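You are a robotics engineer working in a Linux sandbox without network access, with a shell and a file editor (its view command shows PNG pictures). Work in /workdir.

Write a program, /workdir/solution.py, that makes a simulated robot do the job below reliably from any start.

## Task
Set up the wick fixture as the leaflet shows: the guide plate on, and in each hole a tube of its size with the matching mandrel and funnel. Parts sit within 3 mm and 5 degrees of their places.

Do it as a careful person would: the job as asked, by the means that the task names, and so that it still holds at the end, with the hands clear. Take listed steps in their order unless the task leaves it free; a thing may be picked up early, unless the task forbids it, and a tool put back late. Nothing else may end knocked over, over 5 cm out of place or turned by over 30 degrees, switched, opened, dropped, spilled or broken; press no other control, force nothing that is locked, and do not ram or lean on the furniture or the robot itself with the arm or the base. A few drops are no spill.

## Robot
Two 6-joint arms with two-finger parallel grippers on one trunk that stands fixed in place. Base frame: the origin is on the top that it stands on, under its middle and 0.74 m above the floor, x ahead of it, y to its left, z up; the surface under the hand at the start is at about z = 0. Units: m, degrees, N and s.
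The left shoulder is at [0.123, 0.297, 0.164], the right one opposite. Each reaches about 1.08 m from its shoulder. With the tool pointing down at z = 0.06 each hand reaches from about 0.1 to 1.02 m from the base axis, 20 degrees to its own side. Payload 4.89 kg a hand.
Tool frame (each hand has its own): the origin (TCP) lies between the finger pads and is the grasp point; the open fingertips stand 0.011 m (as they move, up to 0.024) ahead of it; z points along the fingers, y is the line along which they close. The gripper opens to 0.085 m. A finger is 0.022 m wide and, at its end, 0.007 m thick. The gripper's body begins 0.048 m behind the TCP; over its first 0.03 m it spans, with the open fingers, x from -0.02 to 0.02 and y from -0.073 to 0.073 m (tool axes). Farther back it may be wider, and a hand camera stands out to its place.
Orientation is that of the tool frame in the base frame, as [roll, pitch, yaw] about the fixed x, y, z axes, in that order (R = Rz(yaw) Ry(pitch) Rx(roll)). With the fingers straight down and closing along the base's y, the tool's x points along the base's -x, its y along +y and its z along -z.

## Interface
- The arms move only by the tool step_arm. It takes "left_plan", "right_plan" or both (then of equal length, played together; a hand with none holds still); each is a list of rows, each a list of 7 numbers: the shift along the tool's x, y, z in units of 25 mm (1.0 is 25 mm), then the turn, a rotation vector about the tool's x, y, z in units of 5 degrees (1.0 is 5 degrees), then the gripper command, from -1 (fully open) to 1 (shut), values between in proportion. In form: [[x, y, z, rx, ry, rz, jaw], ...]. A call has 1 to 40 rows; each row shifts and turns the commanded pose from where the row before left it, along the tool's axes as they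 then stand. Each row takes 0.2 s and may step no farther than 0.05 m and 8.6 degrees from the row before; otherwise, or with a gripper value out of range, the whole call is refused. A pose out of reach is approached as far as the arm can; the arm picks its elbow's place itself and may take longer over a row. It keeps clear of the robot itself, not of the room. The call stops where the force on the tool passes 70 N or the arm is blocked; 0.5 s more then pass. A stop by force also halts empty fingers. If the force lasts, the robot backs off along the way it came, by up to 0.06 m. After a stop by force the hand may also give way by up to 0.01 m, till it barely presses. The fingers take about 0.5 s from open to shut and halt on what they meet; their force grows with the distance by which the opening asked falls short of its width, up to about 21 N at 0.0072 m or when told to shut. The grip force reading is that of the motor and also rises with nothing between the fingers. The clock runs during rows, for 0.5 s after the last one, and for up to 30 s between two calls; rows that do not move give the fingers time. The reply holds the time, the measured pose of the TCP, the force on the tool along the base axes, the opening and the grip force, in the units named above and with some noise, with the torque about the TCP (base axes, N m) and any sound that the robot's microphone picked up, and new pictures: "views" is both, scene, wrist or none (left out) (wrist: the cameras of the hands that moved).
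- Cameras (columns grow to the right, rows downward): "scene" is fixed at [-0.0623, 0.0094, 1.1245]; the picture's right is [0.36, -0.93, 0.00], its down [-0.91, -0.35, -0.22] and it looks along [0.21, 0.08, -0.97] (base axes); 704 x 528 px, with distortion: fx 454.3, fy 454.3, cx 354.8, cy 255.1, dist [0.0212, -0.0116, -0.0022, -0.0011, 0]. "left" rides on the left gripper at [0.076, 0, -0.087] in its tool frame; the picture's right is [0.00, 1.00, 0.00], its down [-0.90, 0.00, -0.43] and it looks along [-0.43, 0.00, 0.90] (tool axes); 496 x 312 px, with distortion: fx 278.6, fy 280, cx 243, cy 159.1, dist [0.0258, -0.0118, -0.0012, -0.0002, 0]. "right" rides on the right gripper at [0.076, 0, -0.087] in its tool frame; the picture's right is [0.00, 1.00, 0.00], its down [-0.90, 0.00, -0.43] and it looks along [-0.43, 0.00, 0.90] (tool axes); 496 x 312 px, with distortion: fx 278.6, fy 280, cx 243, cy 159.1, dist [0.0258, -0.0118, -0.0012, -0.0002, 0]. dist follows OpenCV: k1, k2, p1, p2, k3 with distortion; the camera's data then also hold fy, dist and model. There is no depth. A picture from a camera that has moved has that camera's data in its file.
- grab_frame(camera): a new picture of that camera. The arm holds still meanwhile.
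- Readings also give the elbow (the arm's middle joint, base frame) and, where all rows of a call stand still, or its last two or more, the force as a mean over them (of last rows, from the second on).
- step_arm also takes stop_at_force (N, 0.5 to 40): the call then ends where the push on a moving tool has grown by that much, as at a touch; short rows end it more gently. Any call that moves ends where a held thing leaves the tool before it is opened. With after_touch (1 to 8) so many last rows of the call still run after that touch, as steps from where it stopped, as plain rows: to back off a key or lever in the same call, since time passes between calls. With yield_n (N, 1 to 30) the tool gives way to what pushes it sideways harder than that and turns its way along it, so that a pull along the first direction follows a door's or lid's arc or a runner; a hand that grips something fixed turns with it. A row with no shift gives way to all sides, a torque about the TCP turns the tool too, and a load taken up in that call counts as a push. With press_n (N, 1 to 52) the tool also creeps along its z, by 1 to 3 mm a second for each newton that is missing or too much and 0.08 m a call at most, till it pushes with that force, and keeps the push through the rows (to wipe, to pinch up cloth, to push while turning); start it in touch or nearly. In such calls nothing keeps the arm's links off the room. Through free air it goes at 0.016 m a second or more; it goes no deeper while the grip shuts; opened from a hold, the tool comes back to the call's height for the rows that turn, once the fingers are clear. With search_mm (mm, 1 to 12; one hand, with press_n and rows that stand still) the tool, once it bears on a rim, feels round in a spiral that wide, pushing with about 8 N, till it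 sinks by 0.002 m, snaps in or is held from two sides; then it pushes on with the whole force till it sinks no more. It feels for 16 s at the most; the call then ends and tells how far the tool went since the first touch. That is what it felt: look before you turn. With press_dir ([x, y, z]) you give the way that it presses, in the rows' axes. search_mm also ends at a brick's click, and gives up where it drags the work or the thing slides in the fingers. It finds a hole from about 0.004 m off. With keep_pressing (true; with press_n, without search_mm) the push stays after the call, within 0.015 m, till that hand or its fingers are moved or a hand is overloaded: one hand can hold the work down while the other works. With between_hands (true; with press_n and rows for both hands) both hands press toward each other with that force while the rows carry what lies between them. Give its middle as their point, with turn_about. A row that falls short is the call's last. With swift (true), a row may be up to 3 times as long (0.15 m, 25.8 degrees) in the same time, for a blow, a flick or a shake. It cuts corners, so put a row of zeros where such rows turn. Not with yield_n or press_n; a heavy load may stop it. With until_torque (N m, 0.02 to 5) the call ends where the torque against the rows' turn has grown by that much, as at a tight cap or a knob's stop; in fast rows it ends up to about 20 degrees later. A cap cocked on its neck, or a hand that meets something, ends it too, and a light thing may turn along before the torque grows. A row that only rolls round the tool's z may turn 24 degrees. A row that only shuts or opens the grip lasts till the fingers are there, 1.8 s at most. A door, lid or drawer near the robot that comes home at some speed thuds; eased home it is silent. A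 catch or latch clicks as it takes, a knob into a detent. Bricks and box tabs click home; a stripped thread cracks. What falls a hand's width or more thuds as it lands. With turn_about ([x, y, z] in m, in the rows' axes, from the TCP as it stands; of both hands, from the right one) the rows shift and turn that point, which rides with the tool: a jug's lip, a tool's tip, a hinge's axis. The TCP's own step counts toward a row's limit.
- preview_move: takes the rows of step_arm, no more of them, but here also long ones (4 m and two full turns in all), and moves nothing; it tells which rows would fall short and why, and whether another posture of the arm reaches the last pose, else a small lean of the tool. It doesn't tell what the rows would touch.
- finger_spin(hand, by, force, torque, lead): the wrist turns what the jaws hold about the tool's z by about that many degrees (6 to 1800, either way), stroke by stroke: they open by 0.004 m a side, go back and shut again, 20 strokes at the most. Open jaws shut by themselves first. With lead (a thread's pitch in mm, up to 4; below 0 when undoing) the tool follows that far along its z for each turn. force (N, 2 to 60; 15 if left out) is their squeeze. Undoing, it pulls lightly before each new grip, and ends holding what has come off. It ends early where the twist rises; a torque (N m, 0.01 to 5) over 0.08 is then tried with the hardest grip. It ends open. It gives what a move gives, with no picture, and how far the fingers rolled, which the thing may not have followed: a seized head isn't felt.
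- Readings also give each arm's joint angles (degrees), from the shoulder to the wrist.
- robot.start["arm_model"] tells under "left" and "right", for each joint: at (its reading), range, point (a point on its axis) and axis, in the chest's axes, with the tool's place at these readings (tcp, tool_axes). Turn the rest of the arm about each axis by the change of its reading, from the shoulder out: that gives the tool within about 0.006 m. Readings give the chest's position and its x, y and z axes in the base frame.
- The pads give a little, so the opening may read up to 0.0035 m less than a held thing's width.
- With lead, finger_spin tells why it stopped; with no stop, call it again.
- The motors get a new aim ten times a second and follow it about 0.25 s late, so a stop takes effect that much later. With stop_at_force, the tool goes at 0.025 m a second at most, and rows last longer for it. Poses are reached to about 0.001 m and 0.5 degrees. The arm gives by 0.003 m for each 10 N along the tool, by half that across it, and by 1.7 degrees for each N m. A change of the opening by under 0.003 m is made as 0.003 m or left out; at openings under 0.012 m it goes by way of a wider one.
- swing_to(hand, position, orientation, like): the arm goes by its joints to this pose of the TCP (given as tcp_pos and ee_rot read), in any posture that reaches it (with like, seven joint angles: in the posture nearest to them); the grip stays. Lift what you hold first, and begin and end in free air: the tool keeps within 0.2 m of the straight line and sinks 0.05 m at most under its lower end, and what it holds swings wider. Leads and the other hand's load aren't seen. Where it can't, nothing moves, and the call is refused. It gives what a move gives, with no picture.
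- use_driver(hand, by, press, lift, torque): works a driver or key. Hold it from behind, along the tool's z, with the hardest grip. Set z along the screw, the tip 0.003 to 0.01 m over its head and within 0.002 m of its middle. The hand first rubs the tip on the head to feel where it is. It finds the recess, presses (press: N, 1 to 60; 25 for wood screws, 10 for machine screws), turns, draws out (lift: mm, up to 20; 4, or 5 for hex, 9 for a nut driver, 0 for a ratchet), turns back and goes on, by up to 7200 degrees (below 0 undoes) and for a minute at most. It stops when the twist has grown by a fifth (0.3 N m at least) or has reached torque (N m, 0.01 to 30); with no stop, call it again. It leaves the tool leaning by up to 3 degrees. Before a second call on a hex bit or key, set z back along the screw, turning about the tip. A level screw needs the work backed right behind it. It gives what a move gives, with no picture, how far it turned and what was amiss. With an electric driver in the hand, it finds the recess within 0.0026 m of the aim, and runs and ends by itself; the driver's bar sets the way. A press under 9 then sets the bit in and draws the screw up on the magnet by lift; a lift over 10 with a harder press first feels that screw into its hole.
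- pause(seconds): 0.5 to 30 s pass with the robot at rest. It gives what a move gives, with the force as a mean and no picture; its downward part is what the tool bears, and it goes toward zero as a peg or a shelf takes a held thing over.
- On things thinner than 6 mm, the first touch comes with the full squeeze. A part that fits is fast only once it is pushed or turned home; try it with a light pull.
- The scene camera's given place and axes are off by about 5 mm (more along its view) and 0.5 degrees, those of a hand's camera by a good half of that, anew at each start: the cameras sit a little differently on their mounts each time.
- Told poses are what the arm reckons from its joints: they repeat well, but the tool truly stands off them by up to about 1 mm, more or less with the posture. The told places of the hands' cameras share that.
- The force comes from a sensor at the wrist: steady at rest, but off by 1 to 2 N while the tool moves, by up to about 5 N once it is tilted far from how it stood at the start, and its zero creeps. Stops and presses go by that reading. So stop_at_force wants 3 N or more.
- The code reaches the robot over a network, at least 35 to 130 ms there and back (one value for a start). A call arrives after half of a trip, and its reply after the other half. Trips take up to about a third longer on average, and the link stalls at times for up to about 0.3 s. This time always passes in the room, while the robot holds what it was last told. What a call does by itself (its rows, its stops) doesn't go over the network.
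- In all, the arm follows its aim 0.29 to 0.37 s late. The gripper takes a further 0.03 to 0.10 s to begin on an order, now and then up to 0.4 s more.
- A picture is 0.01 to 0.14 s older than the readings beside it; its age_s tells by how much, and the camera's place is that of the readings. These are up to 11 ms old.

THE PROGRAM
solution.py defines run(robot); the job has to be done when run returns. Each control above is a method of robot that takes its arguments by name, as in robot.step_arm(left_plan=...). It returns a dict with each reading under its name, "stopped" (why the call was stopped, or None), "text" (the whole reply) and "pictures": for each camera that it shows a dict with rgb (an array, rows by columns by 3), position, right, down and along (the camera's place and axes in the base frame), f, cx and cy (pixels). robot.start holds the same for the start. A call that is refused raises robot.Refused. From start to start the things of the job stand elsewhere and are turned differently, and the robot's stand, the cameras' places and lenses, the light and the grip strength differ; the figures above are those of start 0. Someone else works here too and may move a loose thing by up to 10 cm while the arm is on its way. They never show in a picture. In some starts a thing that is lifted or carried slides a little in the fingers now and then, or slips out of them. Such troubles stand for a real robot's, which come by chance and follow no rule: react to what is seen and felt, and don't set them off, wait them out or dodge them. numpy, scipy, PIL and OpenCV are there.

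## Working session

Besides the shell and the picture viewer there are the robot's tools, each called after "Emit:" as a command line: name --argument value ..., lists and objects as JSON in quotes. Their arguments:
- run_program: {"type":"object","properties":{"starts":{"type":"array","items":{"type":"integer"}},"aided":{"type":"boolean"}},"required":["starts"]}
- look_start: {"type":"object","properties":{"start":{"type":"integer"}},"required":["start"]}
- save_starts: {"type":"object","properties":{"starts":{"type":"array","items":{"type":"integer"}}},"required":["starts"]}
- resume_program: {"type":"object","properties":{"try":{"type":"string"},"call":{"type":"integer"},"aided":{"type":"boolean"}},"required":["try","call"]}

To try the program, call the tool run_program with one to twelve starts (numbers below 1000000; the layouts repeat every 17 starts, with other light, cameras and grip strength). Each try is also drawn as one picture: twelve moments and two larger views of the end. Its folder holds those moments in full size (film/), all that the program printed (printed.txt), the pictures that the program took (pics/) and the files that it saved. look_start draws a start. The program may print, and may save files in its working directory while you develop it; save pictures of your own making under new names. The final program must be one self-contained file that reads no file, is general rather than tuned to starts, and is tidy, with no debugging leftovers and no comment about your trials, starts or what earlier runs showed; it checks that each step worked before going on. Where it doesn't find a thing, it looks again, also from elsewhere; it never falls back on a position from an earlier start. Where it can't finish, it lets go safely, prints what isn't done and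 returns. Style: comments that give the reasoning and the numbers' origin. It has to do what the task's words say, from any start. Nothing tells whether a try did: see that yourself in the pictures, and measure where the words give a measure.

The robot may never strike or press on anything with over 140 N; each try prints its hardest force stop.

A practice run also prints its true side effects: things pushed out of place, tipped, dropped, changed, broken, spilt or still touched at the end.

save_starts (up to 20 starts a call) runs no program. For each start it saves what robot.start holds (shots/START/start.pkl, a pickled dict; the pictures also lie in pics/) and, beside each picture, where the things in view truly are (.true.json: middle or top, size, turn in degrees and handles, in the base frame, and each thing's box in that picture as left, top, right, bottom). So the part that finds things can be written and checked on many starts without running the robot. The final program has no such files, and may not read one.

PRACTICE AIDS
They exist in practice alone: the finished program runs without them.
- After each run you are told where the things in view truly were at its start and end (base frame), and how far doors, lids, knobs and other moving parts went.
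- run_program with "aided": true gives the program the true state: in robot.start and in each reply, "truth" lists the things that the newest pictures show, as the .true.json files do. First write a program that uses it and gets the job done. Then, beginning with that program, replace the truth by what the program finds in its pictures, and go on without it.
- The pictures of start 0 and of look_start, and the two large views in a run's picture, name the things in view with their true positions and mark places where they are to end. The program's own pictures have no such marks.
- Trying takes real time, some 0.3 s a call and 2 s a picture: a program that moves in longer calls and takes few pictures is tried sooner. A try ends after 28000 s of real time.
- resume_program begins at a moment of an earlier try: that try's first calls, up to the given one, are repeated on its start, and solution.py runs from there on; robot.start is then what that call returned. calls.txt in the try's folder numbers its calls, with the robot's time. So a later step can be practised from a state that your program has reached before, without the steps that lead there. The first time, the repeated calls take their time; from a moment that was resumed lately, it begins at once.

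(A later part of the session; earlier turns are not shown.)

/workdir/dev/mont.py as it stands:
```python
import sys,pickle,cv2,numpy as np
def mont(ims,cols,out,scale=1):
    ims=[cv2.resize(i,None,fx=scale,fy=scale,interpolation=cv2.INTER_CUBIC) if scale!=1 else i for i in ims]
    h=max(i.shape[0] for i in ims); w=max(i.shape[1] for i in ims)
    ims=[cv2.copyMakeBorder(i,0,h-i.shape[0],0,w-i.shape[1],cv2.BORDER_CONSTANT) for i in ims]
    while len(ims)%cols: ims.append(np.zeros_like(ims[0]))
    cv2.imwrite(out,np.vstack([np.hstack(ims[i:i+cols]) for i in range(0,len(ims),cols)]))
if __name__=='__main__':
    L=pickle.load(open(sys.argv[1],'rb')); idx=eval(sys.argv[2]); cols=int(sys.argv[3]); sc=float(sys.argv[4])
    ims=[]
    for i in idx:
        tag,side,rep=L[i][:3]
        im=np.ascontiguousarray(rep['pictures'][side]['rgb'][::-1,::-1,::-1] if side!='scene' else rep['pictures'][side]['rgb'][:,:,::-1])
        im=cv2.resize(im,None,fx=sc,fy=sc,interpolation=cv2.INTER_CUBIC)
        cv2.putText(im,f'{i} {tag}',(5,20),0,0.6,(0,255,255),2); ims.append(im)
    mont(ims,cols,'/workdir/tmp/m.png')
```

```bash
cd /workdir && cat dev/p6_sight.py; cat dev/rp.py; cat dev/base.py; cat dev/rec.py
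```

```text
# ------------------------------------------------------------------------ seeing where a part is

SEEN = 0.33             # least score: metal shows only part of its outline against any one background


@dataclass
class Kind:
    """How a kind of part is held and where it ends."""
    grip_depth: float       # how far below its top the fingertips go
    seated: float           # height of its origin in the finished fixture
    entry: float            # height of its origin when it just touches what it goes into or onto
    push: float             # N that end a careful descent; the reading wanders by 2 N
    slack: float = 0.0045   # how far from its seat's height it counts as home; a catch holds it 8 mm or more above
    seen: float = SEEN      # least score at rest


# In the leaflet's order.  A tube stands on its hole's floor at 8 mm, so its mouth is at 118 mm.  The mandrel
# rests in the tube's cone and reaches up to 145.5 mm, and a funnel's socket takes the tube's last 10 mm.
# A mandrel can only catch on its tube's rim, and its thin, bright steel shows poorly.
KINDS = {"plate": Kind(0.0075, PLATE_TOP, PIN_TOP + PLATE_SIZE[2], 6.0),
         "tube": Kind(0.027, 0.008, PLATE_TOP, 5.0),
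         "mandrel": Kind(0.022, 0.0205, 0.118, 4.0, slack=0.010, seen=0.23),
         "funnel": Kind(0.015, 0.108, 0.1455, 4.0)}
FROM_THE_SIDE, FROM_ABOVE = (-40, -30, -20), (15, 30, 0, -15)       # pitches of a hand that looks


class Sight(Workplace):
    """Measures parts on the table, in the fingers and in the fixture, and finds lost ones."""

    def in_seat(self, kind, seat=0):
        return next((part for part in self.parts if part.kind == kind and part.seat == seat), None)

    def free_seat(self, part):
        if part.kind == "plate":
            return 0
        return next((seat for seat, wide in enumerate(SEAT_IS_WIDE)
                     if part.wide in (wide, None) and not self.in_seat(part.kind, seat)), None)

    def goal(self, block, part, seat):
        along = 0 if part.kind == "plate" else SEATS[seat]
        return block @ frame((along, 0, KINDS[part.kind].seated - BLOCK_SIZE[2]))

    def locate(self, views, part):
        """Fit a part that rests about where it was last seen; tells how well the pictures bear it out."""
        level = frame(part.middle, heading(part.pose[:2, 0]))
        if part.is_rod and not part.fallen:
            # From above, a thin rod cannot be told to a millimetre; the hole that it stands in can.
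            rack = min(self.racks, key=lambda rack: np.linalg.norm((rack - part.pose)[:2, 3]))
            if np.abs(inverse(rack) @ part.pose)[0, 3] > RACK_SIZE[0] / 2:
                return 1.0      # it stands in the fixture, where examine() has just measured it
            rack, _ = best_match(views, RACK, around(rack, x=(0.004, 0.001), y=(0.004, 0.001), yaw=(1, 1)))
            rack, support = fit(views, RACK, rack, (2, 2, 0.1, 0.05, 0.05, 1))
            part.pose = min(rack_holes(rack), key=lambda hole: np.linalg.norm((hole - part.pose)[:2, 3]))
        else:
            turn = 0 if part.kind == "funnel" else 2
            grid = around(part.pose, level, x=(0.010, 0.001), y=(0.010, 0.001), yaw=(turn, 1))
            pose, _ = best_match(views, part.shape, grid, stay=0.03)
            part.pose, support = fit(views, part.shape, pose, (3, 3, 0.1, 0.05, 0.05, 2), level)
        dbg("  located", part, part.pose, support, truth_of(part))  #D
        return support

    def watch(self, hand, part, seat):
        """The other hand's pictures of a part in this hand over its seat, from two sides."""
        def dislike(sights):
            # Best is a look along the jaws' line, about which the part can swing, and not along the row of seats.
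            level = unit(sights * (1, 1, 0))
            along_jaws, along_row = np.abs(level @ hand.aim[:3, 1]), np.abs(level @ self.block[:3, 0])
            return 10 * (1 - along_jaws) + 30 * np.maximum(along_row - 0.88, 0)

        views, drop = [], part.pose[2, 3] - KINDS[part.kind].seated
        for _ in range(2):
            views += self.look_at(self.other(hand), part.pose[:3, 3] + 0.02 * UP, FROM_THE_SIDE,
                                  [part, self.in_seat("tube", seat)], views, dislike, drop)
        return views

    def in_hand(self, hand, views, part):
        """Where a part now sits in the fingers, and its score.

        It can slide and swing between the pads, but not across them.
        """
        pads = hand.pose @ frame((0, 0, fingertip(hand.opening) - PAD))
        spread = (1.5, 0.7, 1, 0.5, 1, 0.5)
        near = dict(x=(0.002, 0.0005), z=(0.003, 0.001), pitch=(1.5, 0.5))
        far = dict(x=(0.008, 0.002), z=(0.012, 0.003), pitch=(30, 1))
        stayed = settle(views, part.shape, around(part.pose, pads, **near), spread, pads)
        rough, _ = best_match(views, part.shape, around(part.pose, pads, **far), stay=0.1)
        slid = settle(views, part.shape, around(rough, pads, **near), spread, pads)
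        # Reflections in the metal can pass for a slide, so one has to fit clearly better.
        pose, score = slid if slid[1] > stayed[1] + 0.03 else stayed
        dbg("  in hand", inverse(pads) @ pose @ inverse(part.pose) @ pads, stayed[1], slid[1], "opening", hand.opening, len(views), truth_of(part, pose))  #D
        return pose, score

    def sight_seat(self, hand, views, part, seat):
        """The part's goal as these pictures show it, from the thing that it goes into or onto."""
        goal = self.goal(hand.block, part, seat)
        if part.kind == "plate":
            return goal         # the block is fixed, and each arm has measured it
        if part.kind == "tube":
            pose, support = fit(views, PLATE, self.in_seat("plate").pose, (1, 1, 0.1, 0.05, 0.05, 0.3))
            if support < 0.35:
                raise Setback("the plate is not seen on its posts")
            goal[:2, 3] = apply(pose, (SEATS[seat], 0, 0))[:2]
        else:
            tube = self.in_seat("tube", seat)
            shape = self.outside_seat(tube)
            grid = around(self.goal(hand.block, tube, seat), x=(0.002, 0.0005), y=(0.002, 0.0005))
            pose, _ = best_match(views, shape, grid)
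            mouth = pose @ frame(shape.length * UP)
            pose, support = fit(views, shape, pose, (1, 1, 0.1, 0.3, 0.3, 0.05), mouth, (2, 1.5, 1.5))
            goal[:2, 3] = apply(pose, shape.length * UP)[:2]
        dbg("  seat", goal, support, (goal - self.goal(hand.block, part, seat))[:2, 3] * 1000)  #D
        # The play in the holes is about a millimetre, so the block alone does where the view is poor.
        return goal if support > 0.5 else self.goal(hand.block, part, seat)

    def outside_seat(self, part):
        """What shows of a part that is home."""
        kind = KINDS[part.kind]
        return part.shape.sunk(kind.entry - kind.seated) if part.is_rod else part.shape

    def at_seat(self, views, part, goal):
        """The pose and score of a part that is home or has caught a little above."""
        grid = around(shifted(goal, 0.006 * UP), x=(0.002, 0.001), y=(0.002, 0.001), z=(0.009, 0.001))
        pose, _ = best_match(views, self.outside_seat(part), grid, blur=1.0)
        return settle(views, self.outside_seat(part), [pose], (0.7, 0.7, 1, 0.5, 0.5, 0.5))

    def is_home(self, part, goal, pose, score):
        error = inverse(goal) @ pose
        dbg("check", part, error, score, truth_of(part, pose))  #D
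        kind = KINDS[part.kind]
        return (score > kind.seen and np.linalg.norm(error[:2, 3]) < 3 * MM and abs(error[2, 3]) < kind.slack
                and lean(error) < (1.5 if part.kind == "plate" else 4))

    # -- finding a part again

    def resting_pose(self, views, part, guess):
        """The pose and score of a part near a guess, in whichever way it has come to rest."""
        shape = part.shape
        if part.kind == "plate":
            grid = around(guess, x=(0.010, 0.002), y=(0.010, 0.002), yaw=(3, 1))
            return settle(views, shape, grid, (3, 3, 0.1, 0.05, 0.05, 2))
        if part.kind == "funnel":
            level = frame(apply(guess, shape.length / 2 * UP))
            ways = [frame((*level[:2, 3], 0)), frame((*level[:2, 3], shape.length), pitch=180)]
            ways += [lying(shape, level[:2, 3], yaw) for yaw in range(0, 360, 15)]
            grids = [around(way, level, x=(0.014, 0.002), y=(0.014, 0.002)) for way in ways]
            return max((settle(views, shape, grid, (2, 2, 0.1, 0.05, 0.05, 8), level) for grid in grids),
                       key=lambda match: match[1])
        if lean(guess) > 10:
            return match_fallen_rod(views, shape, guess, self.bars() + [self.in_seat("plate").solid()])
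        grid = around(guess, x=(0.002, 0.001), y=(0.002, 0.001), pitch=(2, 1), roll=(2, 1))
        return guess, best_match(views, shape.sunk(RACK_SIZE[2]), grid, blur=1.0)[1]

    def examine(self, part, guess, seat=None):
        """Look closely from three sides whether a part is about there, or in that seat, and how."""
        part.pose = guess
        target = part.middle + (0.03 * UP if part.is_rod and not part.fallen else 0)

        def dislike(sights):
            # Nothing should stand in the way, and only views across a fallen rod tell how high it lies.
            lines = target - sights[:, None] * np.linspace(0.015, 0.10, 10)[:, None]
            blocked = gap_to_solids(lines, 0.005, self.room([part])) < 0
            return 20 * blocked * (seat is None) + 10 * part.fallen * np.abs(sights @ guess[:3, 2])

        for hand in sorted(self.hands, key=lambda hand: -target[1] * hand.arm.inward):
            self.call(hand)
            views = []
            for _ in range(3):
                pitches = FROM_ABOVE if seat is None else FROM_THE_SIDE + (0,)
                views += self.look_at(hand, target, pitches, [part], views, dislike)
            if len(views) > 1:
                break
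        else:
            return False
        if seat is not None:
            part.pose, score = self.at_seat(views, part, guess)
            part.seat = seat if self.is_home(part, guess, part.pose, score) else None
        else:
            part.pose, score = self.resting_pose(views, part, guess)
        dbg("examined", part, part.pose, lean(part.pose), score, len(views), truth_of(part))  #D
        # Anywhere but home, a part has more ways to be mistaken.
        return part.seat is not None or score > KINDS[part.kind].seen + 0.04

    def guesses(self, views, part):
        """Where pictures from high above suggest a part, best first."""
        if part.kind == "plate":
            return [pose for pose, score in find_bars(self.of_table(views), PLATE, 16)[:3] if score > 0.3]
        if part.kind == "funnel":
            spots = funnel_candidates(self.of_table(views), part.wide, 3)
            return [frame((*place, 0)) for place, strength in spots if strength > 0.1]
        rack = self.racks[part.kind == "mandrel"]
        apart, at_fixture = [], []
        for pose in find_fallen_rods(views, self.first_views, part.shape):
            level = level_at(part.shape, pose)
            # A rod falls between its rack and the fixture, and may roll about three times its length.
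            if np.linalg.norm(np.linspace(rack, self.block, 10)[:, :2, 3] - level[:2, 3], axis=1).min() < 0.35:
                # The plate's edges are new too and pass for a rod, so places at the fixture come last.
                near = (np.abs(inverse(self.block) @ level)[:2, 3] < (0.14, 0.035)).all()
                (at_fixture if near else apart).append(pose)
        # On or in its own rack it is hard to tell from the other rods at this distance.
        on_rack = shifted(lying(part.shape, rack[:2, 3], heading(rack[:2, 0])), RACK_SIZE[2] * UP)
        holes = [hole for hole in rack_holes(rack)
                 if all(np.linalg.norm((hole - other.pose)[:2, 3]) > 0.01 for other in self.parts if other is not part)]
        return apart[:2] + [on_rack] + holes + at_fixture[:3]

    def find_again(self, part, near_seat):
        """Look where a part was to go, where it last rested, and then over the whole table."""
        last, seat = part.pose, self.free_seat(part)
        if near_seat and seat is not None and self.examine(part, self.goal(self.block, part, seat), seat):
            return
        if last[2, 3] < 0.05 and self.examine(part, last):
            return
        views = []
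        for stations in ROUNDS:
            for hand in self.hands:
                views += self.look_round(hand, stations, [part])
            if any(self.examine(part, guess) for guess in self.guesses(views, part)):
                return
        part.pose = last
        raise Setback(f"the {part} is not to be found")
# offline tools: replay a log through the current code
import glob,sys,time,lg,warnings; warnings.filterwarnings('ignore','Gimbal')
for f in sorted(glob.glob('/workdir/dev/p[0-9]_*.py')): exec(compile(open(f).read(),f,'exec'))
exec(open('/workdir/dev/draw.py').read())
from mont import mont
_src=open('/workdir/dev/devlog.py').read(); exec(_src[_src.index('def _fmt'):_src.index('def run(')])
_LOG=[]; QUIET=[False]
def dbg(*a):
    if not QUIET[0]: print(f'[{len(_LOG)-1}]',*[_fmt(x) for x in a])
class End(Exception): pass
class Replay:
    class Refused(Exception): pass
    def __init__(s,L,stop=10**9): s.L=L; s.start=L[0][2]; _LOG[:]=L[:1]; s.stop=stop
    def __getattr__(s,name):
        def call(**kw):
            if name=='preview_move' and s.L[len(_LOG)][0]!=name: return {'text':''}
            while name!='preview_move' and s.L[len(_LOG)][0]=='preview_move': _LOG.append(s.L[len(_LOG)])
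            i=len(_LOG)
            if i>=min(len(s.L),s.stop+1) or s.L[i][0]!=name: raise End(f'{i} {name}')
            _LOG.append(s.L[i]); return s.L[i][2]
        return call
def rp(r,s):
    a,b,c=r[s+'_ee_rot']; return frame(r[s+'_tcp_pos'],c,b,a)
def ctx(name):
    """job after the survey (cached), and the log"""
    import pickle,os
    L=lg.load(name); job=Job(Replay(L)); c=f'/workdir/tmp/ctx_{name}.pkl'
    if os.path.exists(c):
        fx,bl,job.leaflet,job.block,job.racks,pp=pickle.load(open(c,'rb')); job.parts=[Part(*p) for p in pp]
        for h,f,b in zip(job.hands,fx,bl): h.mount.fix=f; h.block=b
    else:
        QUIET[0]=True; job.survey(); QUIET[0]=False
        pickle.dump(([h.mount.fix for h in job.hands],[h.block for h in job.hands],job.leaflet,job.block,job.racks,[(p.kind,p.wide,p.pose) for p in job.parts]),open(c,'wb'))
    return job,L
def view_at(job,L,i):
    side=L[i][1]['camera']; h=job.hands[side=='right']; last=[r for _,_,r in L[:i] if 'left_tcp_pos' in r][-1]
    for k in job.hands: k._read(last)
    _LOG[:]=L[:i+1]
    v=View(L[i][2]['pictures'][side],h.mount,h.opening); v.hand=h; o=job.other(h); v.hide_hand(o.pose,o.opening); return v
def true_pose(L,i,kind,near):
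    T=[t for t in L[i][2]['truth'] if ' '+kind in t['name']]; t=min(T,key=lambda t:np.linalg.norm(np.array(t['centre'])-near)); return t
G,R_,Y=(0,255,0),(0,0,255),(0,255,255)
import pickle, time, math
import numpy as np, cv2
from scipy.spatial.transform import Rotation as Rot

def down(yaw, pitch=0.0):
    """yaw 0 = start orientation; pitch>0 leans fingers toward the tool's -x (away from the camera)"""
    return (Rot.from_euler('z', yaw, degrees=True) * Rot.from_euler('xyz', [180, 0, 180], degrees=True) * Rot.from_euler('y', pitch, degrees=True)).as_matrix()

LOG=[]
class Arm:
    def __init__(s, robot, side):
        s.r=robot; s.side=side; s.jaw=-1.0; s.take(robot.start)
    def take(s, rep):
        s.rep=rep
        s.p=np.array(rep[s.side+'_tcp_pos'],float)
        s.R=Rot.from_euler('xyz',rep[s.side+'_ee_rot'],degrees=True).as_matrix()
        s.f=np.array(rep[s.side+'_wrist_force'],float)
        s.w=rep[s.side+'_gripper_width']
    def rows(s, p, R=None, step=0.045, turn=8.0, p0=None, R0=None, jaw=None):
        p0=s.p if p0 is None else p0; R0=s.R if R0 is None else R0
        R=R0 if R is None else R
        jaw=s.jaw if jaw is None else jaw
        d=np.array(p)-p0; rv=Rot.from_matrix(R0.T@R).as_rotvec()
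        n=max(1,int(math.ceil(max(np.linalg.norm(d)/step, np.degrees(np.linalg.norm(rv))/turn))))
        out=[]; Rc=R0.copy()
        for i in range(n):
            out.append([*(Rc.T@d/n/0.025), *(np.degrees(rv)/n/5), jaw]); Rc=Rc@Rot.from_rotvec(rv/n).as_matrix()
        return [[float(v) for v in r] for r in out]
    def play(s, rows, **kw):
        for i in range(0,len(rows),40):
            rep=s.r.step_arm(**{s.side+'_plan':rows[i:i+40]}, **kw); s.take(rep)
            if rep['stopped']: print('STOP',rep['stopped']); break
        return rep
    def go(s, p, R=None, step=0.045, **kw):
        rep=s.play(s.rows(p,R,step),**kw)
        return rep
    def grip(s, width, n=1):
        s.jaw=float(np.clip(1-2*width/0.085,-1,1)); return s.play([[0,0,0,0,0,0,s.jaw]]*n)
    def look(s, tag=''):
        rep=s.r.grab_frame(camera=s.side)
        LOG.append((tag,s.side,rep,s.rep)); return rep
def dump(name='log.pkl'):
    pickle.dump(LOG,open(name,'wb'))
def truth(rep,name):
    return [t for t in rep['truth'] if t['name']==name]
import sys,re,glob
# the story of each recovery, compactly
for d in sys.argv[1:]:
  for f in sorted(glob.glob(f'/workdir/runs/{d}*/debug.txt')):
    print('==',f.split('/')[-2]); on=False; line=''
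    for l in open(f):
        m=re.match(r'\[(\d+) t(\d+)\]\s+(\S+)\s*(.*)',l)
        if not m:
            if 'Error' in l or 'File' in l: print(l.strip()[:200])
            continue
        i,t,k,r=m.groups(); T=re.search(r'T\[(\w+) (\[.*?\]) tilt (\d+)',r); tt=f'{re.sub(r"\.\d","",T[2])}t{T[3]}' if T else ''
        if k=='SETBACK':
            why=r.split(' T[')[0].split(' T-')[0]
            why='INJ '+' '.join(why.split()[:2]) if 'INJECTED' in why else 'SLIP '+why[:14] if 'left the tool' in why else why[-46:]
            if not on: line=f'{i} '
            line+=f' <{why}>'; on=True
        elif not on: continue
        elif k=='examined':
            q=re.search(r'\] (\S+) (\S+) (\d) T',r)
            if q and float(q[2])>0.25: line+=f' X{i} l{float(q[1]):.0f} s{float(q[2]):.2f} {tt}'
            else: line+=' x'
        elif k=='ends' and r.startswith('True'): line+=' e'+re.search(r'\[(.*?)\]',r)[1].replace(' ','').replace('0.','.')
        elif k=='plan' and not line.endswith(('P','S')): line+=' P' if r.endswith('None') else ' S'
        elif k=='roll': line+=f' ROLL{i}'
        elif k=='check' and 'tilt' in r and float(re.search(r'\] (\S+) T',r)[1])>0.3: print(line,f'=> {i} t{T[3]}'); on=False; line=''
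    if line: print(line,'=> ??')
```

```bash
cd /workdir && cat dev/p3_hand.py; cat dev/devlog.py; cat runs/042_start97/calls.txt | head -90
```

```text
# ------------------------------------------------------------------------------ moving a hand

ROOM_MARGIN = 0.012     # on the way; the places of things are known to a few millimetres
ROBOT_MARGIN = 0.005    # the model of the robot's own limits is good to about 4 mm
FULLY_OPEN = 0.085
STRIDE = 0.045          # a row may step 0.05 m


def between(start, end, stride, turn):
    """Even steps from one row of x, y, z, yaw, pitch, roll to another, without the first."""
    count = max(np.linalg.norm((end - start)[:3]) / stride, np.linalg.norm((end - start)[3:]) / turn, 1)
    return np.linspace(start, end, int(np.ceil(count)) + 1)[1:]


class Hand:
    """One arm with its gripper and camera."""

    def __init__(self, robot, side):
        self.robot, self.side = robot, side
        self.arm = Arm(robot.start["arm_model"][side]["point"][0])
        self._read(robot.start)
        self.aim = self.pose.copy()     # the commanded pose, from which the next rows count
        self.mount = Mount(inverse(self.pose) @ camera_frame(robot.start["pictures"][side]))
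        self.asked_opening = FULLY_OPEN
        self.block = None               # where this arm finds the fixture; each arm errs in its own way

    def _read(self, reply):
        roll, pitch, yaw = reply[self.side + "_ee_rot"]
        self.pose = frame(reply[self.side + "_tcp_pos"], yaw, pitch, roll)
        self.opening = reply[self.side + "_gripper_width"]
        self.force = np.array(reply[self.side + "_wrist_force"])

    def _rows(self, poses):
        steps = inverse(np.concatenate([self.aim[None], poses[:-1]])) @ poses
        turns = Rotation.from_matrix(steps[:, :3, :3]).as_rotvec(degrees=True)
        jaw = np.full((len(poses), 1), 1 - 2 * self.asked_opening / FULLY_OPEN)
        return np.hstack([steps[:, :3, 3] / 0.025, turns / 5, jaw]).tolist()

    def _play(self, poses, **options):
        reply = self.robot.step_arm(**{self.side + "_plan": self._rows(poses)}, **options)
        self._read(reply)
        self.aim = poses[-1].copy()
        return reply

    def coordinates(self, pose):
        """x, y, z, yaw, pitch, roll, with the yaw counted the way the last joint can turn."""
        yaw, pitch, roll = tool_angles(pose)
        bearing = np.degrees(self.arm.bearing(apply(pose, (0, 0, -Arm.REACH_BACK)))[0])
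        return np.array([*pose[:3, 3], bearing + wrap(yaw - bearing), pitch, roll])

    def _way(self, corners, stride):
        rows, last = [], self.coordinates(self.aim)
        for corner in corners:
            # The arm lags 0.3 s, so a still row keeps it from cutting the corner and lets it settle.
            rows += [*between(last, corner, stride, 8.0), corner]
            last = corner
        return tools(np.array(rows))

    def can_follow(self, corners):
        poses = self._way(corners, STRIDE)
        poses = poses[::-int(np.ceil(len(poses) / 40))][::-1]
        return "fall short" not in self.robot.preview_move(**{self.side + "_plan": self._rows(poses)})["text"]

    def follow(self, corners, stride=STRIDE):
        """Go through free air from corner to corner (rows of coordinates), stride metres a row."""
        poses = self._way(corners, stride)
        for first in range(0, len(poses), 40):
            self._arrive(poses[first:first + 40])
        if np.linalg.norm((poses[-1] - self.pose)[:3, 3]) > 1.5 * MM:
            self._arrive(poses[[-1, -1]])

    def _arrive(self, poses):
        reply = self._play(poses)
        error = inverse(self.aim) @ self.pose
        off, turn = np.linalg.norm(error[:3, 3]), Rotation.from_matrix(error[:3, :3]).as_rotvec(degrees=True)
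        if reply["stopped"] or off > 15 * MM or np.linalg.norm(turn) > 3:
            self.aim = self.pose.copy()
            raise Setback(reply["stopped"] or f"the {self.side} arm was held up on its way")
        # Each move lands about 0.3 mm and 0.3 degrees off, at random, so a running mean tells where
        # the command really is.  A larger miss is real: rows count in axes that are known no better.
        self.aim = self.aim @ nudge(np.r_[error[:3, 3] * (1.0 if off > 1.5 * MM else 0.3), 0.3 * turn])

    def line_to(self, pose, stride=0.03):
        start, end = self.coordinates(self.aim), self.coordinates(pose)
        end[3] = start[3] + wrap(end[3] - start[3])
        self.follow([end], stride)

    def feel(self, shift, force, stride=4 * MM):
        """Shift slowly till the push grows by force; tells whether the whole way was free."""
        start = self.aim
        count = int(np.clip(np.ceil(np.linalg.norm(shift) / stride), 1, 40))
        poses = np.array([shifted(start, np.multiply(shift, row / count)) for row in range(1, count + 1)])
        if not self._play(poses, stop_at_force=force)["stopped"]:
            return True
        way = unit(np.asarray(shift, float))
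        self.aim = shifted(start, way * (way @ (self.pose - start)[:3, 3]))
        return False

    def search(self, force, width):
        """Press straight down and feel round in a spiral till what is held sinks."""
        self._play(np.array([self.aim] * 2), press_n=force, search_mm=width / MM, press_dir=(-self.aim[2, :3]).tolist())
        self.aim = self.pose.copy()

    def rock(self, upright, pivot, force):
        """Press straight down and rock about a point, out from upright and back, till what is held sinks.

        The turns of the spiral are 0.6 degrees apart, which is the play of a tube at the block,
        and those on the way back lie between them.
        """
        start = shifted(upright, pivot - apply(upright @ inverse(self.pose), pivot))
        slopes = 0.25 * np.sqrt(np.arange(112))
        tilts = slopes * np.exp(2j * np.pi * slopes / 0.6)
        poses = np.array([turned_about(start, pivot, (tilt.real, tilt.imag, 0)) for tilt in np.r_[tilts, -tilts[::-1]]])
        for first in range(0, len(poses), 8):
            reply = self._play(poses[first:first + 8], press_n=force, press_dir=(-self.aim[2, :3]).tolist())
            if reply["stopped"] or (self.aim - self.pose)[2, 3] > 3 * MM:
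                break
        dbg("  rocked", first + 8, self.force)  #D
        self.aim = self.pose.copy() if reply["stopped"] else shifted(self.aim, (self.pose - self.aim)[2, 3] * UP)

    def wipe(self, shift, force):
        """Shift sideways while pressing straight down."""
        poses = np.array([shifted(self.aim, shift * share) for share in np.linspace(0, 1, 12)])
        self._play(poses, press_n=force, press_dir=(-self.aim[2, :3]).tolist())
        self.aim = self.pose.copy()

    def grip(self, opening):
        self.asked_opening = opening
        self._play(self.aim[None])

    @property
    def holding(self):
        """Fingers that were told to shut stay open by at least the thinnest part's 6.6 mm."""
        return self.asked_opening == 0 and self.opening > 0.004

    def look(self):
        return View(self.robot.grab_frame(camera=self.side)["pictures"][self.side], self.mount, self.opening)


def route(start, goal, gaps, caution):
    """Corners of a clear way between two rows of coordinates, or None.

    gaps(poses) gives the gaps to the room and to the robot.  Near its ends a way may be as tight
    as they are; with more caution (0 to 1) it gets away from the robot sooner and farther.
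    Plain ways are tried first; then trees are grown from both ends till they meet.
    """
    ends = np.array([start, goal])
    end_gaps = np.array(gaps(tools(ends)))
    margins = np.array([[ROOM_MARGIN], [ROBOT_MARGIN + 0.05 * caution]])
    widening = np.array([0.1, 0.1 + 0.4 * caution])[:, None, None]
    scale = np.array([1, 1, 1, 0.0015, 0.003, 0.003])       # metres that a degree counts for

    def clear(first, second):
        rows = between(first, second, 0.010, 3.0)
        from_ends = np.linalg.norm((rows[:, None] - ends) * scale, axis=-1)
        needed = np.minimum(margins, (end_gaps[:, None] - 2 * MM + widening * from_ends).min(-1))
        return bool((np.array(gaps(tools(rows))) > needed).all())

    def straighten(corners):
        way, here = [], 0
        while here < len(corners) - 1:
            here = next(there for there in range(len(corners) - 1, here, -1)
                        if there == here + 1 or clear(corners[here], corners[there]))
            way.append(corners[here])
        return way

    if clear(start, goal):
        return [goal]
    for height in max(start[2], goal[2]) + np.array([0.001, 0.03, 0.06, 0.10, 0.15, 0.22]):
        corners = [start, np.r_[start[:2], height, start[3:]], np.r_[goal[:2], height, goal[3:]], goal]
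        if all(clear(*leg) for leg in zip(corners, corners[1:])):
            return straighten(corners)

    chance = np.random.default_rng(0)
    low = ends.min(0) - (0.12, 0.12, 0.03, 30, 0, 0)
    high = ends.max(0) + (0.20, 0.12, 0.20, 30, 0, 0)
    trees = [[start]], [[goal]]
    for attempt in range(500):
        own, other = trees[attempt % 2], trees[1 - attempt % 2]
        sample = chance.uniform(low, high)
        branch = min(own, key=lambda way: np.linalg.norm((way[-1] - sample) * scale))
        step = sample - branch[-1]
        corner = branch[-1] + step * min(1.0, chance.uniform(0.03, 0.2) / np.linalg.norm(step * scale))
        if clear(branch[-1], corner):
            own.append(branch + [corner])
            meeting = min(other, key=lambda way: np.linalg.norm((way[-1] - corner) * scale))
            if clear(corner, meeting[-1]):
                corners = own[-1] + meeting[::-1]
                return straighten(corners[::-1] if attempt % 2 else corners)
    return None


# ======================= development wrapper (not part of the final program) =======================
import pickle as _pickle, time as _time, traceback as _traceback, builtins as _builtins
_LOG = []
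_real_run = run
INJECT = None #INJ
_JOB = [None]
_place = Job.place
def _place2(self, part):
    _JOB[0] = self; self.now = part; return _place(self, part)
Job.place = _place2
Job.wiping = False
_aside = Job.draw_aside
def _aside2(self, part):
    self.wiping = True; return _aside(self, part)
Job.draw_aside = _aside2
_grip = Job.grip
def _grip2(self, *a):
    self.wiping = False; return _grip(self, *a)
Job.grip = _grip2
RESUME = None #RES
def _resumed(robot):
    """RESUME = (run, kind in hand, widths of that kind already seated, its width, last pose or None)"""
    name, kind, done, wide, last = RESUME
    L = _pickle.load(open(f"/workdir/runs/{name}/log.pkl", "rb"))[:90]
    for _, _, r in L:
        for p in (r.get("pictures") or {}).values(): p["rgb"] = cv2.imdecode(np.frombuffer(p["rgb"], np.uint8), 1)
    class Replay:
        Refused = robot.Refused; start = L[0][2]; i = 0
        def __getattr__(s, name):
            def call(**kw):
                s.i += 1; assert L[s.i][0] == name; return L[s.i][2]
            return call
    job = Job(Replay()); job.survey()
    for h in job.hands:
        h.robot = robot; h._read(robot.start); h.aim = h.pose.copy(); h.asked_opening = FULLY_OPEN if h.opening > 0.083 else 0.0 if h.opening < 0.003 else h.opening
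    for k in KINDS:
        P = [p for p in job.parts if p.kind == k]
        for p, w in zip(P, done if k == kind else [None] if k == "plate" else SEAT_IS_WIDE):
            p.wide = w; p.seat = job.free_seat(p); p.pose = job.goal(job.block, p, p.seat)
        if k == kind: break
    part = P[len(done)]; part.wide = wide
    if last: part.pose = frame(np.array(last[0]) / 1000, *last[1])
    job.withdraw()
    try: job.find_again(part, False)
    except Setback as e: dbg("SETBACK", part, e)
    job.finish(part)
    for h in job.hands: job.park(h)
def _pack(reply):
    if not isinstance(reply, dict): return reply
    out = dict(reply)
    if out.get("pictures"):
        out["pictures"] = {c: {**p, "rgb": cv2.imencode(".png", np.ascontiguousarray(p["rgb"]))[1].tobytes()} for c, p in out["pictures"].items()}
    return out
class _Logged:
    def __init__(self, robot):
        self._robot = robot; self.start = robot.start; self.Refused = robot.Refused; self.t = 0.0; self.pics = 0
        _LOG.append(("start", {}, _pack(robot.start)))
        self._rng = np.random.default_rng(int(1e4 * abs(sum(robot.start["left_tcp_pos"])))); self._state = {}; self._drops = 0
    def _inject(self, kw):
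        """emulate a slip-out early in a carry"""
        key = "left_plan" if "left_plan" in kw else "right_plan"; rows = kw[key]; side = key[:-5]
        if rows[-1][6] < 0.99: self._state.pop(side, None); return
        if side not in self._state:
            part = _JOB[0].now
            if _JOB[0].wiping: return
            self._state[side] = "armed" if self._drops < INJECT["max"] and self._rng.random() < INJECT.get(part.kind, 0) / (1 + 5 * (len(part.tried) > INJECT.get('again', 1))) else "no"; return
        if self._state[side] != "armed" or "stop_at_force" in kw or "press_n" in kw or len(rows) < 3: return
        self._state[side] = "no"; self._drops += 1
        k = int(self._rng.integers(0, 5)) + 2 * (_JOB[0].now.kind == 'mandrel'); k = min(k, len(rows) - 2)
        rows = [list(r) for r in rows[:k + 3]]
        for r in rows[k:]: r[6] = 0.0
        self._robot.step_arm(**{key: rows})
        reply = dict(self._robot.step_arm(**{key: [[0, 0, 0, 0, 0, 0, 1]]}))
        reply["stopped"] = "INJECTED: the held thing left the tool"
        _LOG.append(("preview_move", {}, {"text": ""})); _LOG.append(("step_arm", kw, _pack(reply))); dbg("INJECT", k)
        return reply
    def __getattr__(self, name):
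        def call(**kw):
            if name == "step_arm" and INJECT:
                reply = self._inject(kw)
                if reply: return reply
            try:
                reply = getattr(self._robot, name)(**kw)
            except self._robot.Refused as e:
                _LOG.append((name, kw, {"refused": str(e)})); dbg("REFUSED", name, e); raise
            if reply.get("stopped") and not kw.get("stop_at_force"): dbg("STOPPED", reply["stopped"])
            _LOG.append((name, kw, _pack(reply))); self.t = reply.get("time_s", self.t)
            return reply
        return call
_R = [None]
_OUT = open("debug.txt", "w")
def dbg(*a):
    print(f"[{len(_LOG) - 1} t{_R[0].t:.0f}]", *[_fmt(x) for x in a], file=_OUT, flush=True)
import warnings as _w; _w.filterwarnings('ignore', 'Gimbal')
def _fmt(x):
    if isinstance(x, np.ndarray) and x.shape == (4, 4):
        return str(np.round(x[:3, 3] * 1000, 1).tolist()).replace(" ", "") + str(np.round(Rotation.from_matrix(x[:3, :3]).as_euler("xyz", degrees=True)[::-1], 1).tolist()).replace(" ", "")
    if isinstance(x, np.ndarray): return str(np.round(x.astype(float), 4).tolist()).replace(" ", "")
    if isinstance(x, (float, np.floating)): return f"{x:.4g}"
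    return x
def truth_of(part, pose=None):
    """nearest true thing of that kind in the newest reply that has any (aided runs only)"""
    for _, _, r in _LOG[::-1]:
        if r.get("truth") is not None:
            T = [t for t in r["truth"] if (" " + part.kind) in t["name"]]
            if not T: return "T-"
            last = [r for _, _, r in _LOG if "left_tcp_pos" in r][-1]
            c = apply(part.pose if pose is None else pose, (0, 0, -0.005 if part.kind == "plate" else part.shape.length / 2))
            t = min(T, key=lambda t: np.linalg.norm(t["centre"] - c))
            return f"T[{t['name'].split()[0]} {np.round((c - t['centre']) * 1000, 1).tolist()} tilt {t['tilt']} yaw {t['yaw']}]".replace(", ", ",")
    return ""
def run(robot):
    _R[0] = _Logged(robot); t0 = _time.process_time()
    try:
        (_resumed if RESUME else _real_run)(_R[0])
    except Exception:
        dbg(_traceback.format_exc()); print("CRASH", _traceback.format_exc().splitlines()[-1])
    finally:
        _pickle.dump(_LOG, open("log.pkl", "wb"))
        print("calls", len(_LOG), "pics", sum(l[0] == "grab_frame" for l in _LOG), "sim", _R[0].t, "cpu", round(_time.process_time() - t0))
1 1.4 s step_arm
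2 2.5 s step_arm
3 2.6 s preview_move
4 4.6 s step_arm
5 4.8 s preview_move
6 8.4 s step_arm
7 8.5 s grab_frame
8 8.6 s preview_move
9 10.4 s step_arm
10 10.5 s grab_frame
11 10.7 s preview_move
12 13.3 s step_arm
13 13.4 s grab_frame
14 13.6 s preview_move
15 15.3 s step_arm
16 15.5 s grab_frame
17 15.6 s preview_move
18 18.4 s step_arm
19 18.6 s preview_move
20 20.5 s step_arm
21 20.7 s grab_frame
22 20.8 s preview_move
23 22.6 s step_arm
24 22.8 s grab_frame
25 22.9 s preview_move
26 25.5 s step_arm
27 25.6 s grab_frame
28 25.8 s preview_move
29 27.6 s step_arm
30 27.7 s grab_frame
31 30.3 s preview_move
32 33.1 s step_arm
33 33.2 s preview_move
34 35.4 s step_arm
35 35.5 s grab_frame
36 35.6 s preview_move
37 37.8 s step_arm
38 37.9 s grab_frame
39 38.1 s preview_move
40 40.1 s step_arm
41 40.2 s grab_frame
42 40.4 s preview_move
43 43.1 s step_arm
44 43.3 s grab_frame
45 43.4 s preview_move
46 45.8 s step_arm
47 45.9 s grab_frame
48 46.1 s preview_move
49 48.3 s step_arm
50 48.4 s grab_frame
51 48.6 s preview_move
52 52.1 s step_arm
53 52.3 s preview_move
54 54.4 s step_arm
55 54.6 s grab_frame
56 54.7 s preview_move
57 56.9 s step_arm
58 57.0 s grab_frame
59 57.2 s preview_move
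60 59.2 s step_arm
61 59.3 s grab_frame
62 59.5 s preview_move
63 62.2 s step_arm
64 62.4 s grab_frame
65 62.5 s preview_move
66 64.9 s step_arm
67 65.0 s grab_frame
68 65.1 s preview_move
69 67.3 s step_arm
70 67.5 s grab_frame
71 71.6 s preview_move
72 75.2 s step_arm
```

```bash
cd /workdir && cat dev/p5_place.py
```

```text
# ---------------------------------------------------------------- what is known of the table

@dataclass(eq=False)
class Part:
    kind: str
    wide: bool              # None for a rod till the fingers have measured it
    pose: np.ndarray
    seat: int = None        # which of SEATS it has been put in; the plate counts as in seat 0
    held: np.ndarray = None                         # its pose in the tool frame while it is gripped
    tried: list = field(default_factory=list)       # the plans made for it so far

    @property
    def shape(self):
        return PLATE if self.kind == "plate" else SHAPES[self.kind, self.wide is not False]

    @property
    def width(self):
        return PLATE_SIZE[1] if self.kind == "plate" else 2 * self.shape.radius

    @property
    def middle(self):
        return apply(self.pose, (0, 0, 0 if self.kind == "plate" else self.shape.length / 2))

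    @property
    def is_rod(self):
        return self.kind in ("tube", "mandrel")

    @property
    def fallen(self):
        return self.kind != "plate" and lean(self.pose) > 10

    @property
    def is_lump(self):
        """A funnel on its side is about as long as it is wide, so the jaws can take it from any direction."""
        return self.kind == "funnel" and abs(self.pose[2, 2]) < 0.98

    @property
    def span(self):
        """The most that it can measure between the jaws: for a lump, from its rim aslant to its socket."""
        return np.hypot(self.shape.length, self.shape.radius + self.shape.radius_at(0)) if self.is_lump else self.width

    @property
    def opening(self):
        """The fingers' opening on the way to it and back: less room to spare where it may lie in a corner."""
        return self.span + 2 * (0.005 if self.fallen else 0.009)

    @property
    def approach(self):
        """From how far above its grasp the hand goes straight down."""
        return 0.045 if self.fallen else KINDS[self.kind].grip_depth + HOVER

    @contextmanager
    def supposed_at(self, pose):
        """For a while, count the part at a pose, and then again where it last rested."""
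        rested, self.pose = self.pose, pose
        try:
            yield
        finally:
            self.pose = rested

    def __str__(self):
        return {True: "wide ", False: "narrow ", None: ""}[self.wide] + self.kind

    def solid(self):
        if self.kind == "plate":
            return bar_solid(self.pose, PLATE_SIZE)
        return cylinder(*apply(self.pose, [(0, 0, 0), (0, 0, self.shape.length)]), self.shape.radius)

    def balls(self, pose):
        """Rows of x, y, z, radius that fill the part at this pose."""
        if self.kind == "plate":
            centres = list(itertools.product(np.linspace(-0.115, 0.115, 20), (-0.012, 0, 0.012), [-0.005]))
            radii = np.full(len(centres), 0.0065)
        else:
            radius, length = self.shape.radius, self.shape.length
            heights = np.linspace(radius, length - radius, int(length / radius))
            centres, radii = heights[:, None] * UP, np.full(len(heights), 1.1 * radius)
        return np.column_stack([apply(pose, centres), radii])

    def gap(self, pose, solids):
        balls = self.balls(pose)
        return gap_to_solids(balls[None, :, :3], balls[:, 3], solids)[0]


def leaflet_solids(leaflet):
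    """The sheet in strips, each as thick as the stand behind it, and the stand's foot."""
    strip = SHEET_HEIGHT / 6
    sheet = [Solid(leaflet @ frame(pitch=SHEET_LEAN) @ frame((0.025, 0, (row + 0.5) * strip + 2 * MM)),
                   (0.027, SHEET_WIDTH / 2, strip / 2)) for row in range(6)]
    return sheet + [Solid(leaflet @ frame((0.6 * STAND_DEPTH, 0, 0.04)), (0.4 * STAND_DEPTH, SHEET_WIDTH / 2, 0.04))]


def rack_holes(rack):
    return [rack @ frame((seat, 0, RACK_FLOOR - RACK_SIZE[2])) for seat in SEATS]


def copper(views, rack):
    """How much redder than blue the rods in a rack look."""
    points = np.vstack([apply(hole, np.linspace(0.05, 0.10, 12)[:, None] * UP) for hole in rack_holes(rack)])
    colours = []
    for view in views:
        _, index, shown = view.shows(apply(inverse(view.camera), points))
        colours.append(view.image[index][shown])
    red, green, blue = np.vstack(colours).T
    return float(np.mean((red - blue) / (red + green + blue + 40)))


PARKED = (0.44, 0.50, 0.36, 0, 0)
# Where the left hand takes its survey pictures (x, y, z, yaw, pitch); the right one mirrors it.
# All are above the leaflet.  The second round sees what the arms and the leaflet hide in the first.
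ROUNDS = (((0.38, 0.52, 0.36, 0, 35), (0.50, 0.45, 0.36, 0, 20), (0.44, 0.12, 0.36, 0, 10), (0.32, 0.14, 0.36, 0, 35)),
          ((0.30, 0.58, 0.36, -20, 35), (0.56, 0.52, 0.36, 0, 15), (0.58, 0.30, 0.36, 0, 15),
           (0.30, 0.28, 0.34, -70, 10), (0.20, 0.14, 0.33, -20, 30), (0.34, -0.04, 0.33, 0, 30)))
# Yaw, pitch and distance from the block for calibrating a camera: as varied as the leaflet leaves room for.
OVER_BLOCK = ((0, 35, 0.19), (50, 0, 0.15), (0, -20, 0.20), (-40, 0, 0.26), (-110, 0, 0.15), (-40, 0, 0.14))


class Workplace:
    """The two hands, and the things that they have to find and keep clear of."""

    def __init__(self, robot):
        self.hands = [Hand(robot, side) for side in ("left", "right")]
        self.troubles = Setback, robot.Refused
        self.leaflet = self.block = None
        self.racks, self.parts, self.first_views = [], [], []

    def room(self, without=()):
        """Everything on the table as solids; what has not been found yet may be anywhere."""
        # The table is 1.2 m wide with the fixture in its middle, and furniture stands 0.2 m off its end.
        middle, half = (0.0, 0.68) if self.block is None else (self.block[1, 3], 0.77)
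        solids = [Solid(frame((0.9, middle + side * (half + 0.5), 0)), (0.65, 0.5, 0.55)) for side in (-1, 1)]
        if self.leaflet is None:
            return solids + [Solid(frame((0.80, 0, 0)), (0.45, 1.0, 0.27))]
        # It ends some 0.16 m behind the stand's middle; things as tall as the leaflet stand beyond.
        beyond = Solid(frame(self.leaflet[:3, 3] + (0.78, 0, 0)), (0.50, 1.5, 0.27))
        solids += leaflet_solids(self.leaflet) + [beyond]
        if not self.parts:
            return solids       # till the parts are found, the hands stay above the tallest of them
        feet = apply(self.block, [(post, 0, 0) for post in POSTS])
        solids += self.bars() + [cylinder(foot, foot + (PIN_TOP - BLOCK_SIZE[2]) * UP, 0.006) for foot in feet]
        return solids + [part.solid() for part in self.parts if part not in without]

    def other(self, hand):
        return self.hands[1 - self.hands.index(hand)]

    def station(self, hand, station):
        x, y, z, yaw, pitch = station
        return tool((x, y * hand.arm.inward, z), yaw * hand.arm.inward, pitch)

    def gap(self, hand, poses, opening, without=(), load=None):
        """For each pose, the least gap to anything while the other arm is parked."""
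        other = self.other(hand)
        robot = MAST + other.arm.solids(self.station(other, PARKED), FULLY_OPEN)
        room_gap, robot_gap = hand.arm.gaps(np.asarray(poses), opening, self.room(without), robot, load)
        return np.minimum(room_gap, robot_gap)

    def go(self, hand, pose, without=(), load=None):
        """Bring a hand to a pose by a clear way."""
        other = self.other(hand)
        room, robot = self.room(without), MAST + other.arm.solids(other.pose, other.opening)
        # The robot has the last word on how near it may come to itself; if it objects, keep farther off.
        for caution in (0.0, 0.25, 0.5, 1.0):
            way = route(hand.coordinates(hand.aim), hand.coordinates(pose),
                        lambda poses: hand.arm.gaps(poses, hand.opening, room, robot, load), caution)
            if way is not None and hand.can_follow(way):
                return hand.follow(way)
            dbg("   no way", hand.side, caution, way is None)  #D
        raise NoWay(f"the {hand.side} arm finds no clear way")

    def park(self, hand):
        pose = self.station(hand, PARKED)
        if np.linalg.norm((hand.aim - pose)[:3]) > 0.02:
            self.go(hand, pose)

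    def call(self, hand):
        """Give the table to this hand."""
        self.park(self.other(hand))

    def look(self, hand, without=()):
        """A picture in which whatever stands in front of other things is marked, save these parts."""
        view, other = hand.look(), self.other(hand)
        # Of its own arm, a camera can see the links from the base to the forearm.
        view.hide_solids(MAST[:4] + hand.arm.solids(hand.pose, hand.opening, 0.01)[:5]
                         + other.arm.solids(other.pose, other.opening, 0.01)[:-1])
        view.hide_hand(other.pose, other.opening)
        if self.leaflet is not None:
            view.hide_solids(leaflet_solids(self.leaflet))
        for part in self.parts:
            if part not in without and part.kind != "plate":
                balls = part.balls(part.pose)
                view.hide_balls(balls[:, :3], balls[:, 3])
        return view

    def look_from(self, hand, pose, without=()):
        """A picture from an empty hand, its fingers out of the way."""
        self.go(hand, pose)
        if hand.asked_opening < FULLY_OPEN:
            hand.grip(FULLY_OPEN)
        return self.look(hand, without)

    def look_at(self, hand, target, pitches, without=(), earlier=(), dislike=lambda sights: 0, drop=0.0):
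        """A picture of a point from the best free place; none if there is no such place.

        It is taken from another side than the earlier ones.  dislike rates lines of sight, and
        the other hand keeps room to go down by drop.
        """
        choices = np.array(list(itertools.product(range(-180, 180, 10), pitches, (0.21, 0.25, 0.30))))
        poses = tools(np.column_stack([np.zeros((len(choices), 3)), choices[:, :2], np.zeros(len(choices))]))
        cameras = poses @ hand.mount.told
        sights = cameras[:, :3, 2]
        poses[:, :3, 3] = target - cameras[:, :3, 3] - choices[:, 2:] * sights
        # With the wrist near the arm's own axis, the elbow swings far for a small move.
        wrists = np.linalg.norm((poses[:, :3, 3] - Arm.REACH_BACK * poses[:, :3, 2] - hand.arm.base)[:, :2], axis=1)
        costs = (dislike(sights) + 20 * choices[:, 2] + 0.05 * np.abs(choices[:, 1] - pitches[0])
                 + 30 * np.maximum(0.25 - wrists, 0))
        for view in earlier:
            costs[sights @ view.camera[:3, 2] > np.cos(np.radians(28))] = np.inf
        other = self.other(hand)
        robot = MAST + [solid for depth in (0, drop)
                        for solid in other.arm.solids(shifted(other.pose, -depth * UP), other.opening)]
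        costs[np.min(hand.arm.gaps(poses, FULLY_OPEN, self.room(), robot), axis=0) < 1.5 * ROOM_MARGIN] = np.inf
        for index in np.argsort(costs)[:min(np.isfinite(costs).sum(), 12):4]:
            with suppress(NoWay):
                return [self.look_from(hand, poses[index], without)]
        return []

    def look_round(self, hand, stations, without=()):
        self.call(hand)
        views = []
        for station in stations:
            with suppress(NoWay):
                views.append(self.look_from(hand, self.station(hand, station), without))
        return views

    def survey(self):
        """Find everything, and learn how both cameras sit."""
        for hand in self.hands:
            if hand.aim[2, 3] < PARKED[2]:
                hand.line_to(shifted(hand.aim, (PARKED[2] - hand.aim[2, 3]) * UP))
        # The hand that is farther out on its own side parks first.
        hands = sorted(self.hands, key=lambda hand: hand.aim[1, 3] * hand.arm.inward)
        views = []
        for stations in ROUNDS:
            for hand in hands:
                views += self.look_round(hand, stations)
            try:
                if self.block is None:
                    self.find_fixture(views, hands[::-1])
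                return self.find_parts(views)
            except Setback as setback:
                dbg("survey setback", setback)  #D
                failure = setback
        raise failure

    def find_fixture(self, views, hands):
        """Here and in find_parts(), the least scores leave room for a thing that is half hidden or in shade."""
        leaflet, share = find_leaflet(views)
        dbg("leaflet", leaflet, share)  #D
        if share < 0.25:
            raise Setback("the leaflet was not found")
        self.leaflet = leaflet
        for view in views:
            view.hide_solids(leaflet_solids(leaflet))
        block, score = find_bars(views, BLOCK, 6)[0]
        dbg("block", block, score)  #D
        if score < 0.4:
            raise Setback("the fixture was not found")
        for hand in hands:
            hand.block = self.calibrate(hand, block)
        self.block = hands[0].block

    def calibrate(self, hand, block):
        """Turning and tilting the hand over the block tells the camera's own error from the block's place."""
        self.call(hand)
        side = hand.arm.inward
        poses = np.array([tool(block[:3, 3], side * yaw, pitch) @ frame((0, 0, -ahead))
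                          for yaw, pitch, ahead in OVER_BLOCK])
        views = []
        for pose in poses[self.gap(hand, poses, FULLY_OPEN) > ROBOT_MARGIN]:
            with suppress(NoWay):
                views.append(self.look_from(hand, pose))
        if len(views) < 3:
            raise Setback(f"the {hand.side} hand cannot look at the fixture")
        block, _ = best_match(views, BLOCK, around(block, x=(0.008, 0.002), y=(0.008, 0.002), yaw=(2, 1)), blur=3)
        block, support = calibrate(views, block)
        dbg("calibrated", hand.side, len(views), block, support, hand.mount.fix)  #D
        if support < 0.6:
            raise Setback("the fixture does not look as it should")
        return block

    def bars(self):
        return [bar_solid(self.block, BLOCK_SIZE)] + [bar_solid(rack, RACK_SIZE) for rack in self.racks]

    def of_table(self, views):
        """Copies of views with the block and the racks marked, which hide funnels and look much like the plate."""
        views = copy.deepcopy(views)
        for view in views:
            view.hide_solids(self.bars())
        return views

    def find_parts(self, views):
        # Long straight edges abound, so a rack is known by the rods that stand in it.
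        stem = SHAPES["tube", False].sunk(RACK_SIZE[2])
        racks = [(np.mean([best_match(views, stem, around(hole, x=(0.003, 0.001), y=(0.003, 0.001)), blur=1.0)[1]
                           for hole in rack_holes(rack)]), rack) for rack, _ in find_bars(views, RACK, 24)[:6]]
        racks = sorted(racks, key=lambda pair: -pair[0])
        dbg("racks", np.array([r[0] for r in racks]), *[r[1] for r in racks[:2]], [copper(views, r[1]) for r in racks[:2]])  #D
        if len(racks) < 2 or racks[1][0] < 0.3:
            raise Setback("the racks were not found")
        racks = sorted((rack for _, rack in racks[:2]), key=lambda rack: -copper(views, rack))
        parts = [Part(kind, None, hole) for kind, rack in zip(("tube", "mandrel"), racks) for hole in rack_holes(rack)]
        self.racks, self.first_views = racks, views
        views = self.of_table(views)
        plates = [(pose, score) for pose, score in find_bars(views, PLATE, 16)
                  if np.linalg.norm((pose - self.block)[:2, 3]) > 0.04]
        dbg("plate", plates[0][0], [round(s, 2) for _, s in plates[:3]])  #D
        if not plates or plates[0][1] < 0.45:
            raise Setback("the guide plate was not found")
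        parts.append(Part("plate", None, plates[0][0]))
        for wide in (True, False):
            for place, strength in funnel_candidates(views, wide, 2):
                dbg("funnel", wide, place, strength)  #D
                if strength < 0.15:
                    raise Setback("a funnel was not found")
                parts.append(Part("funnel", wide, frame((*place, 0))))
        self.parts = parts
```

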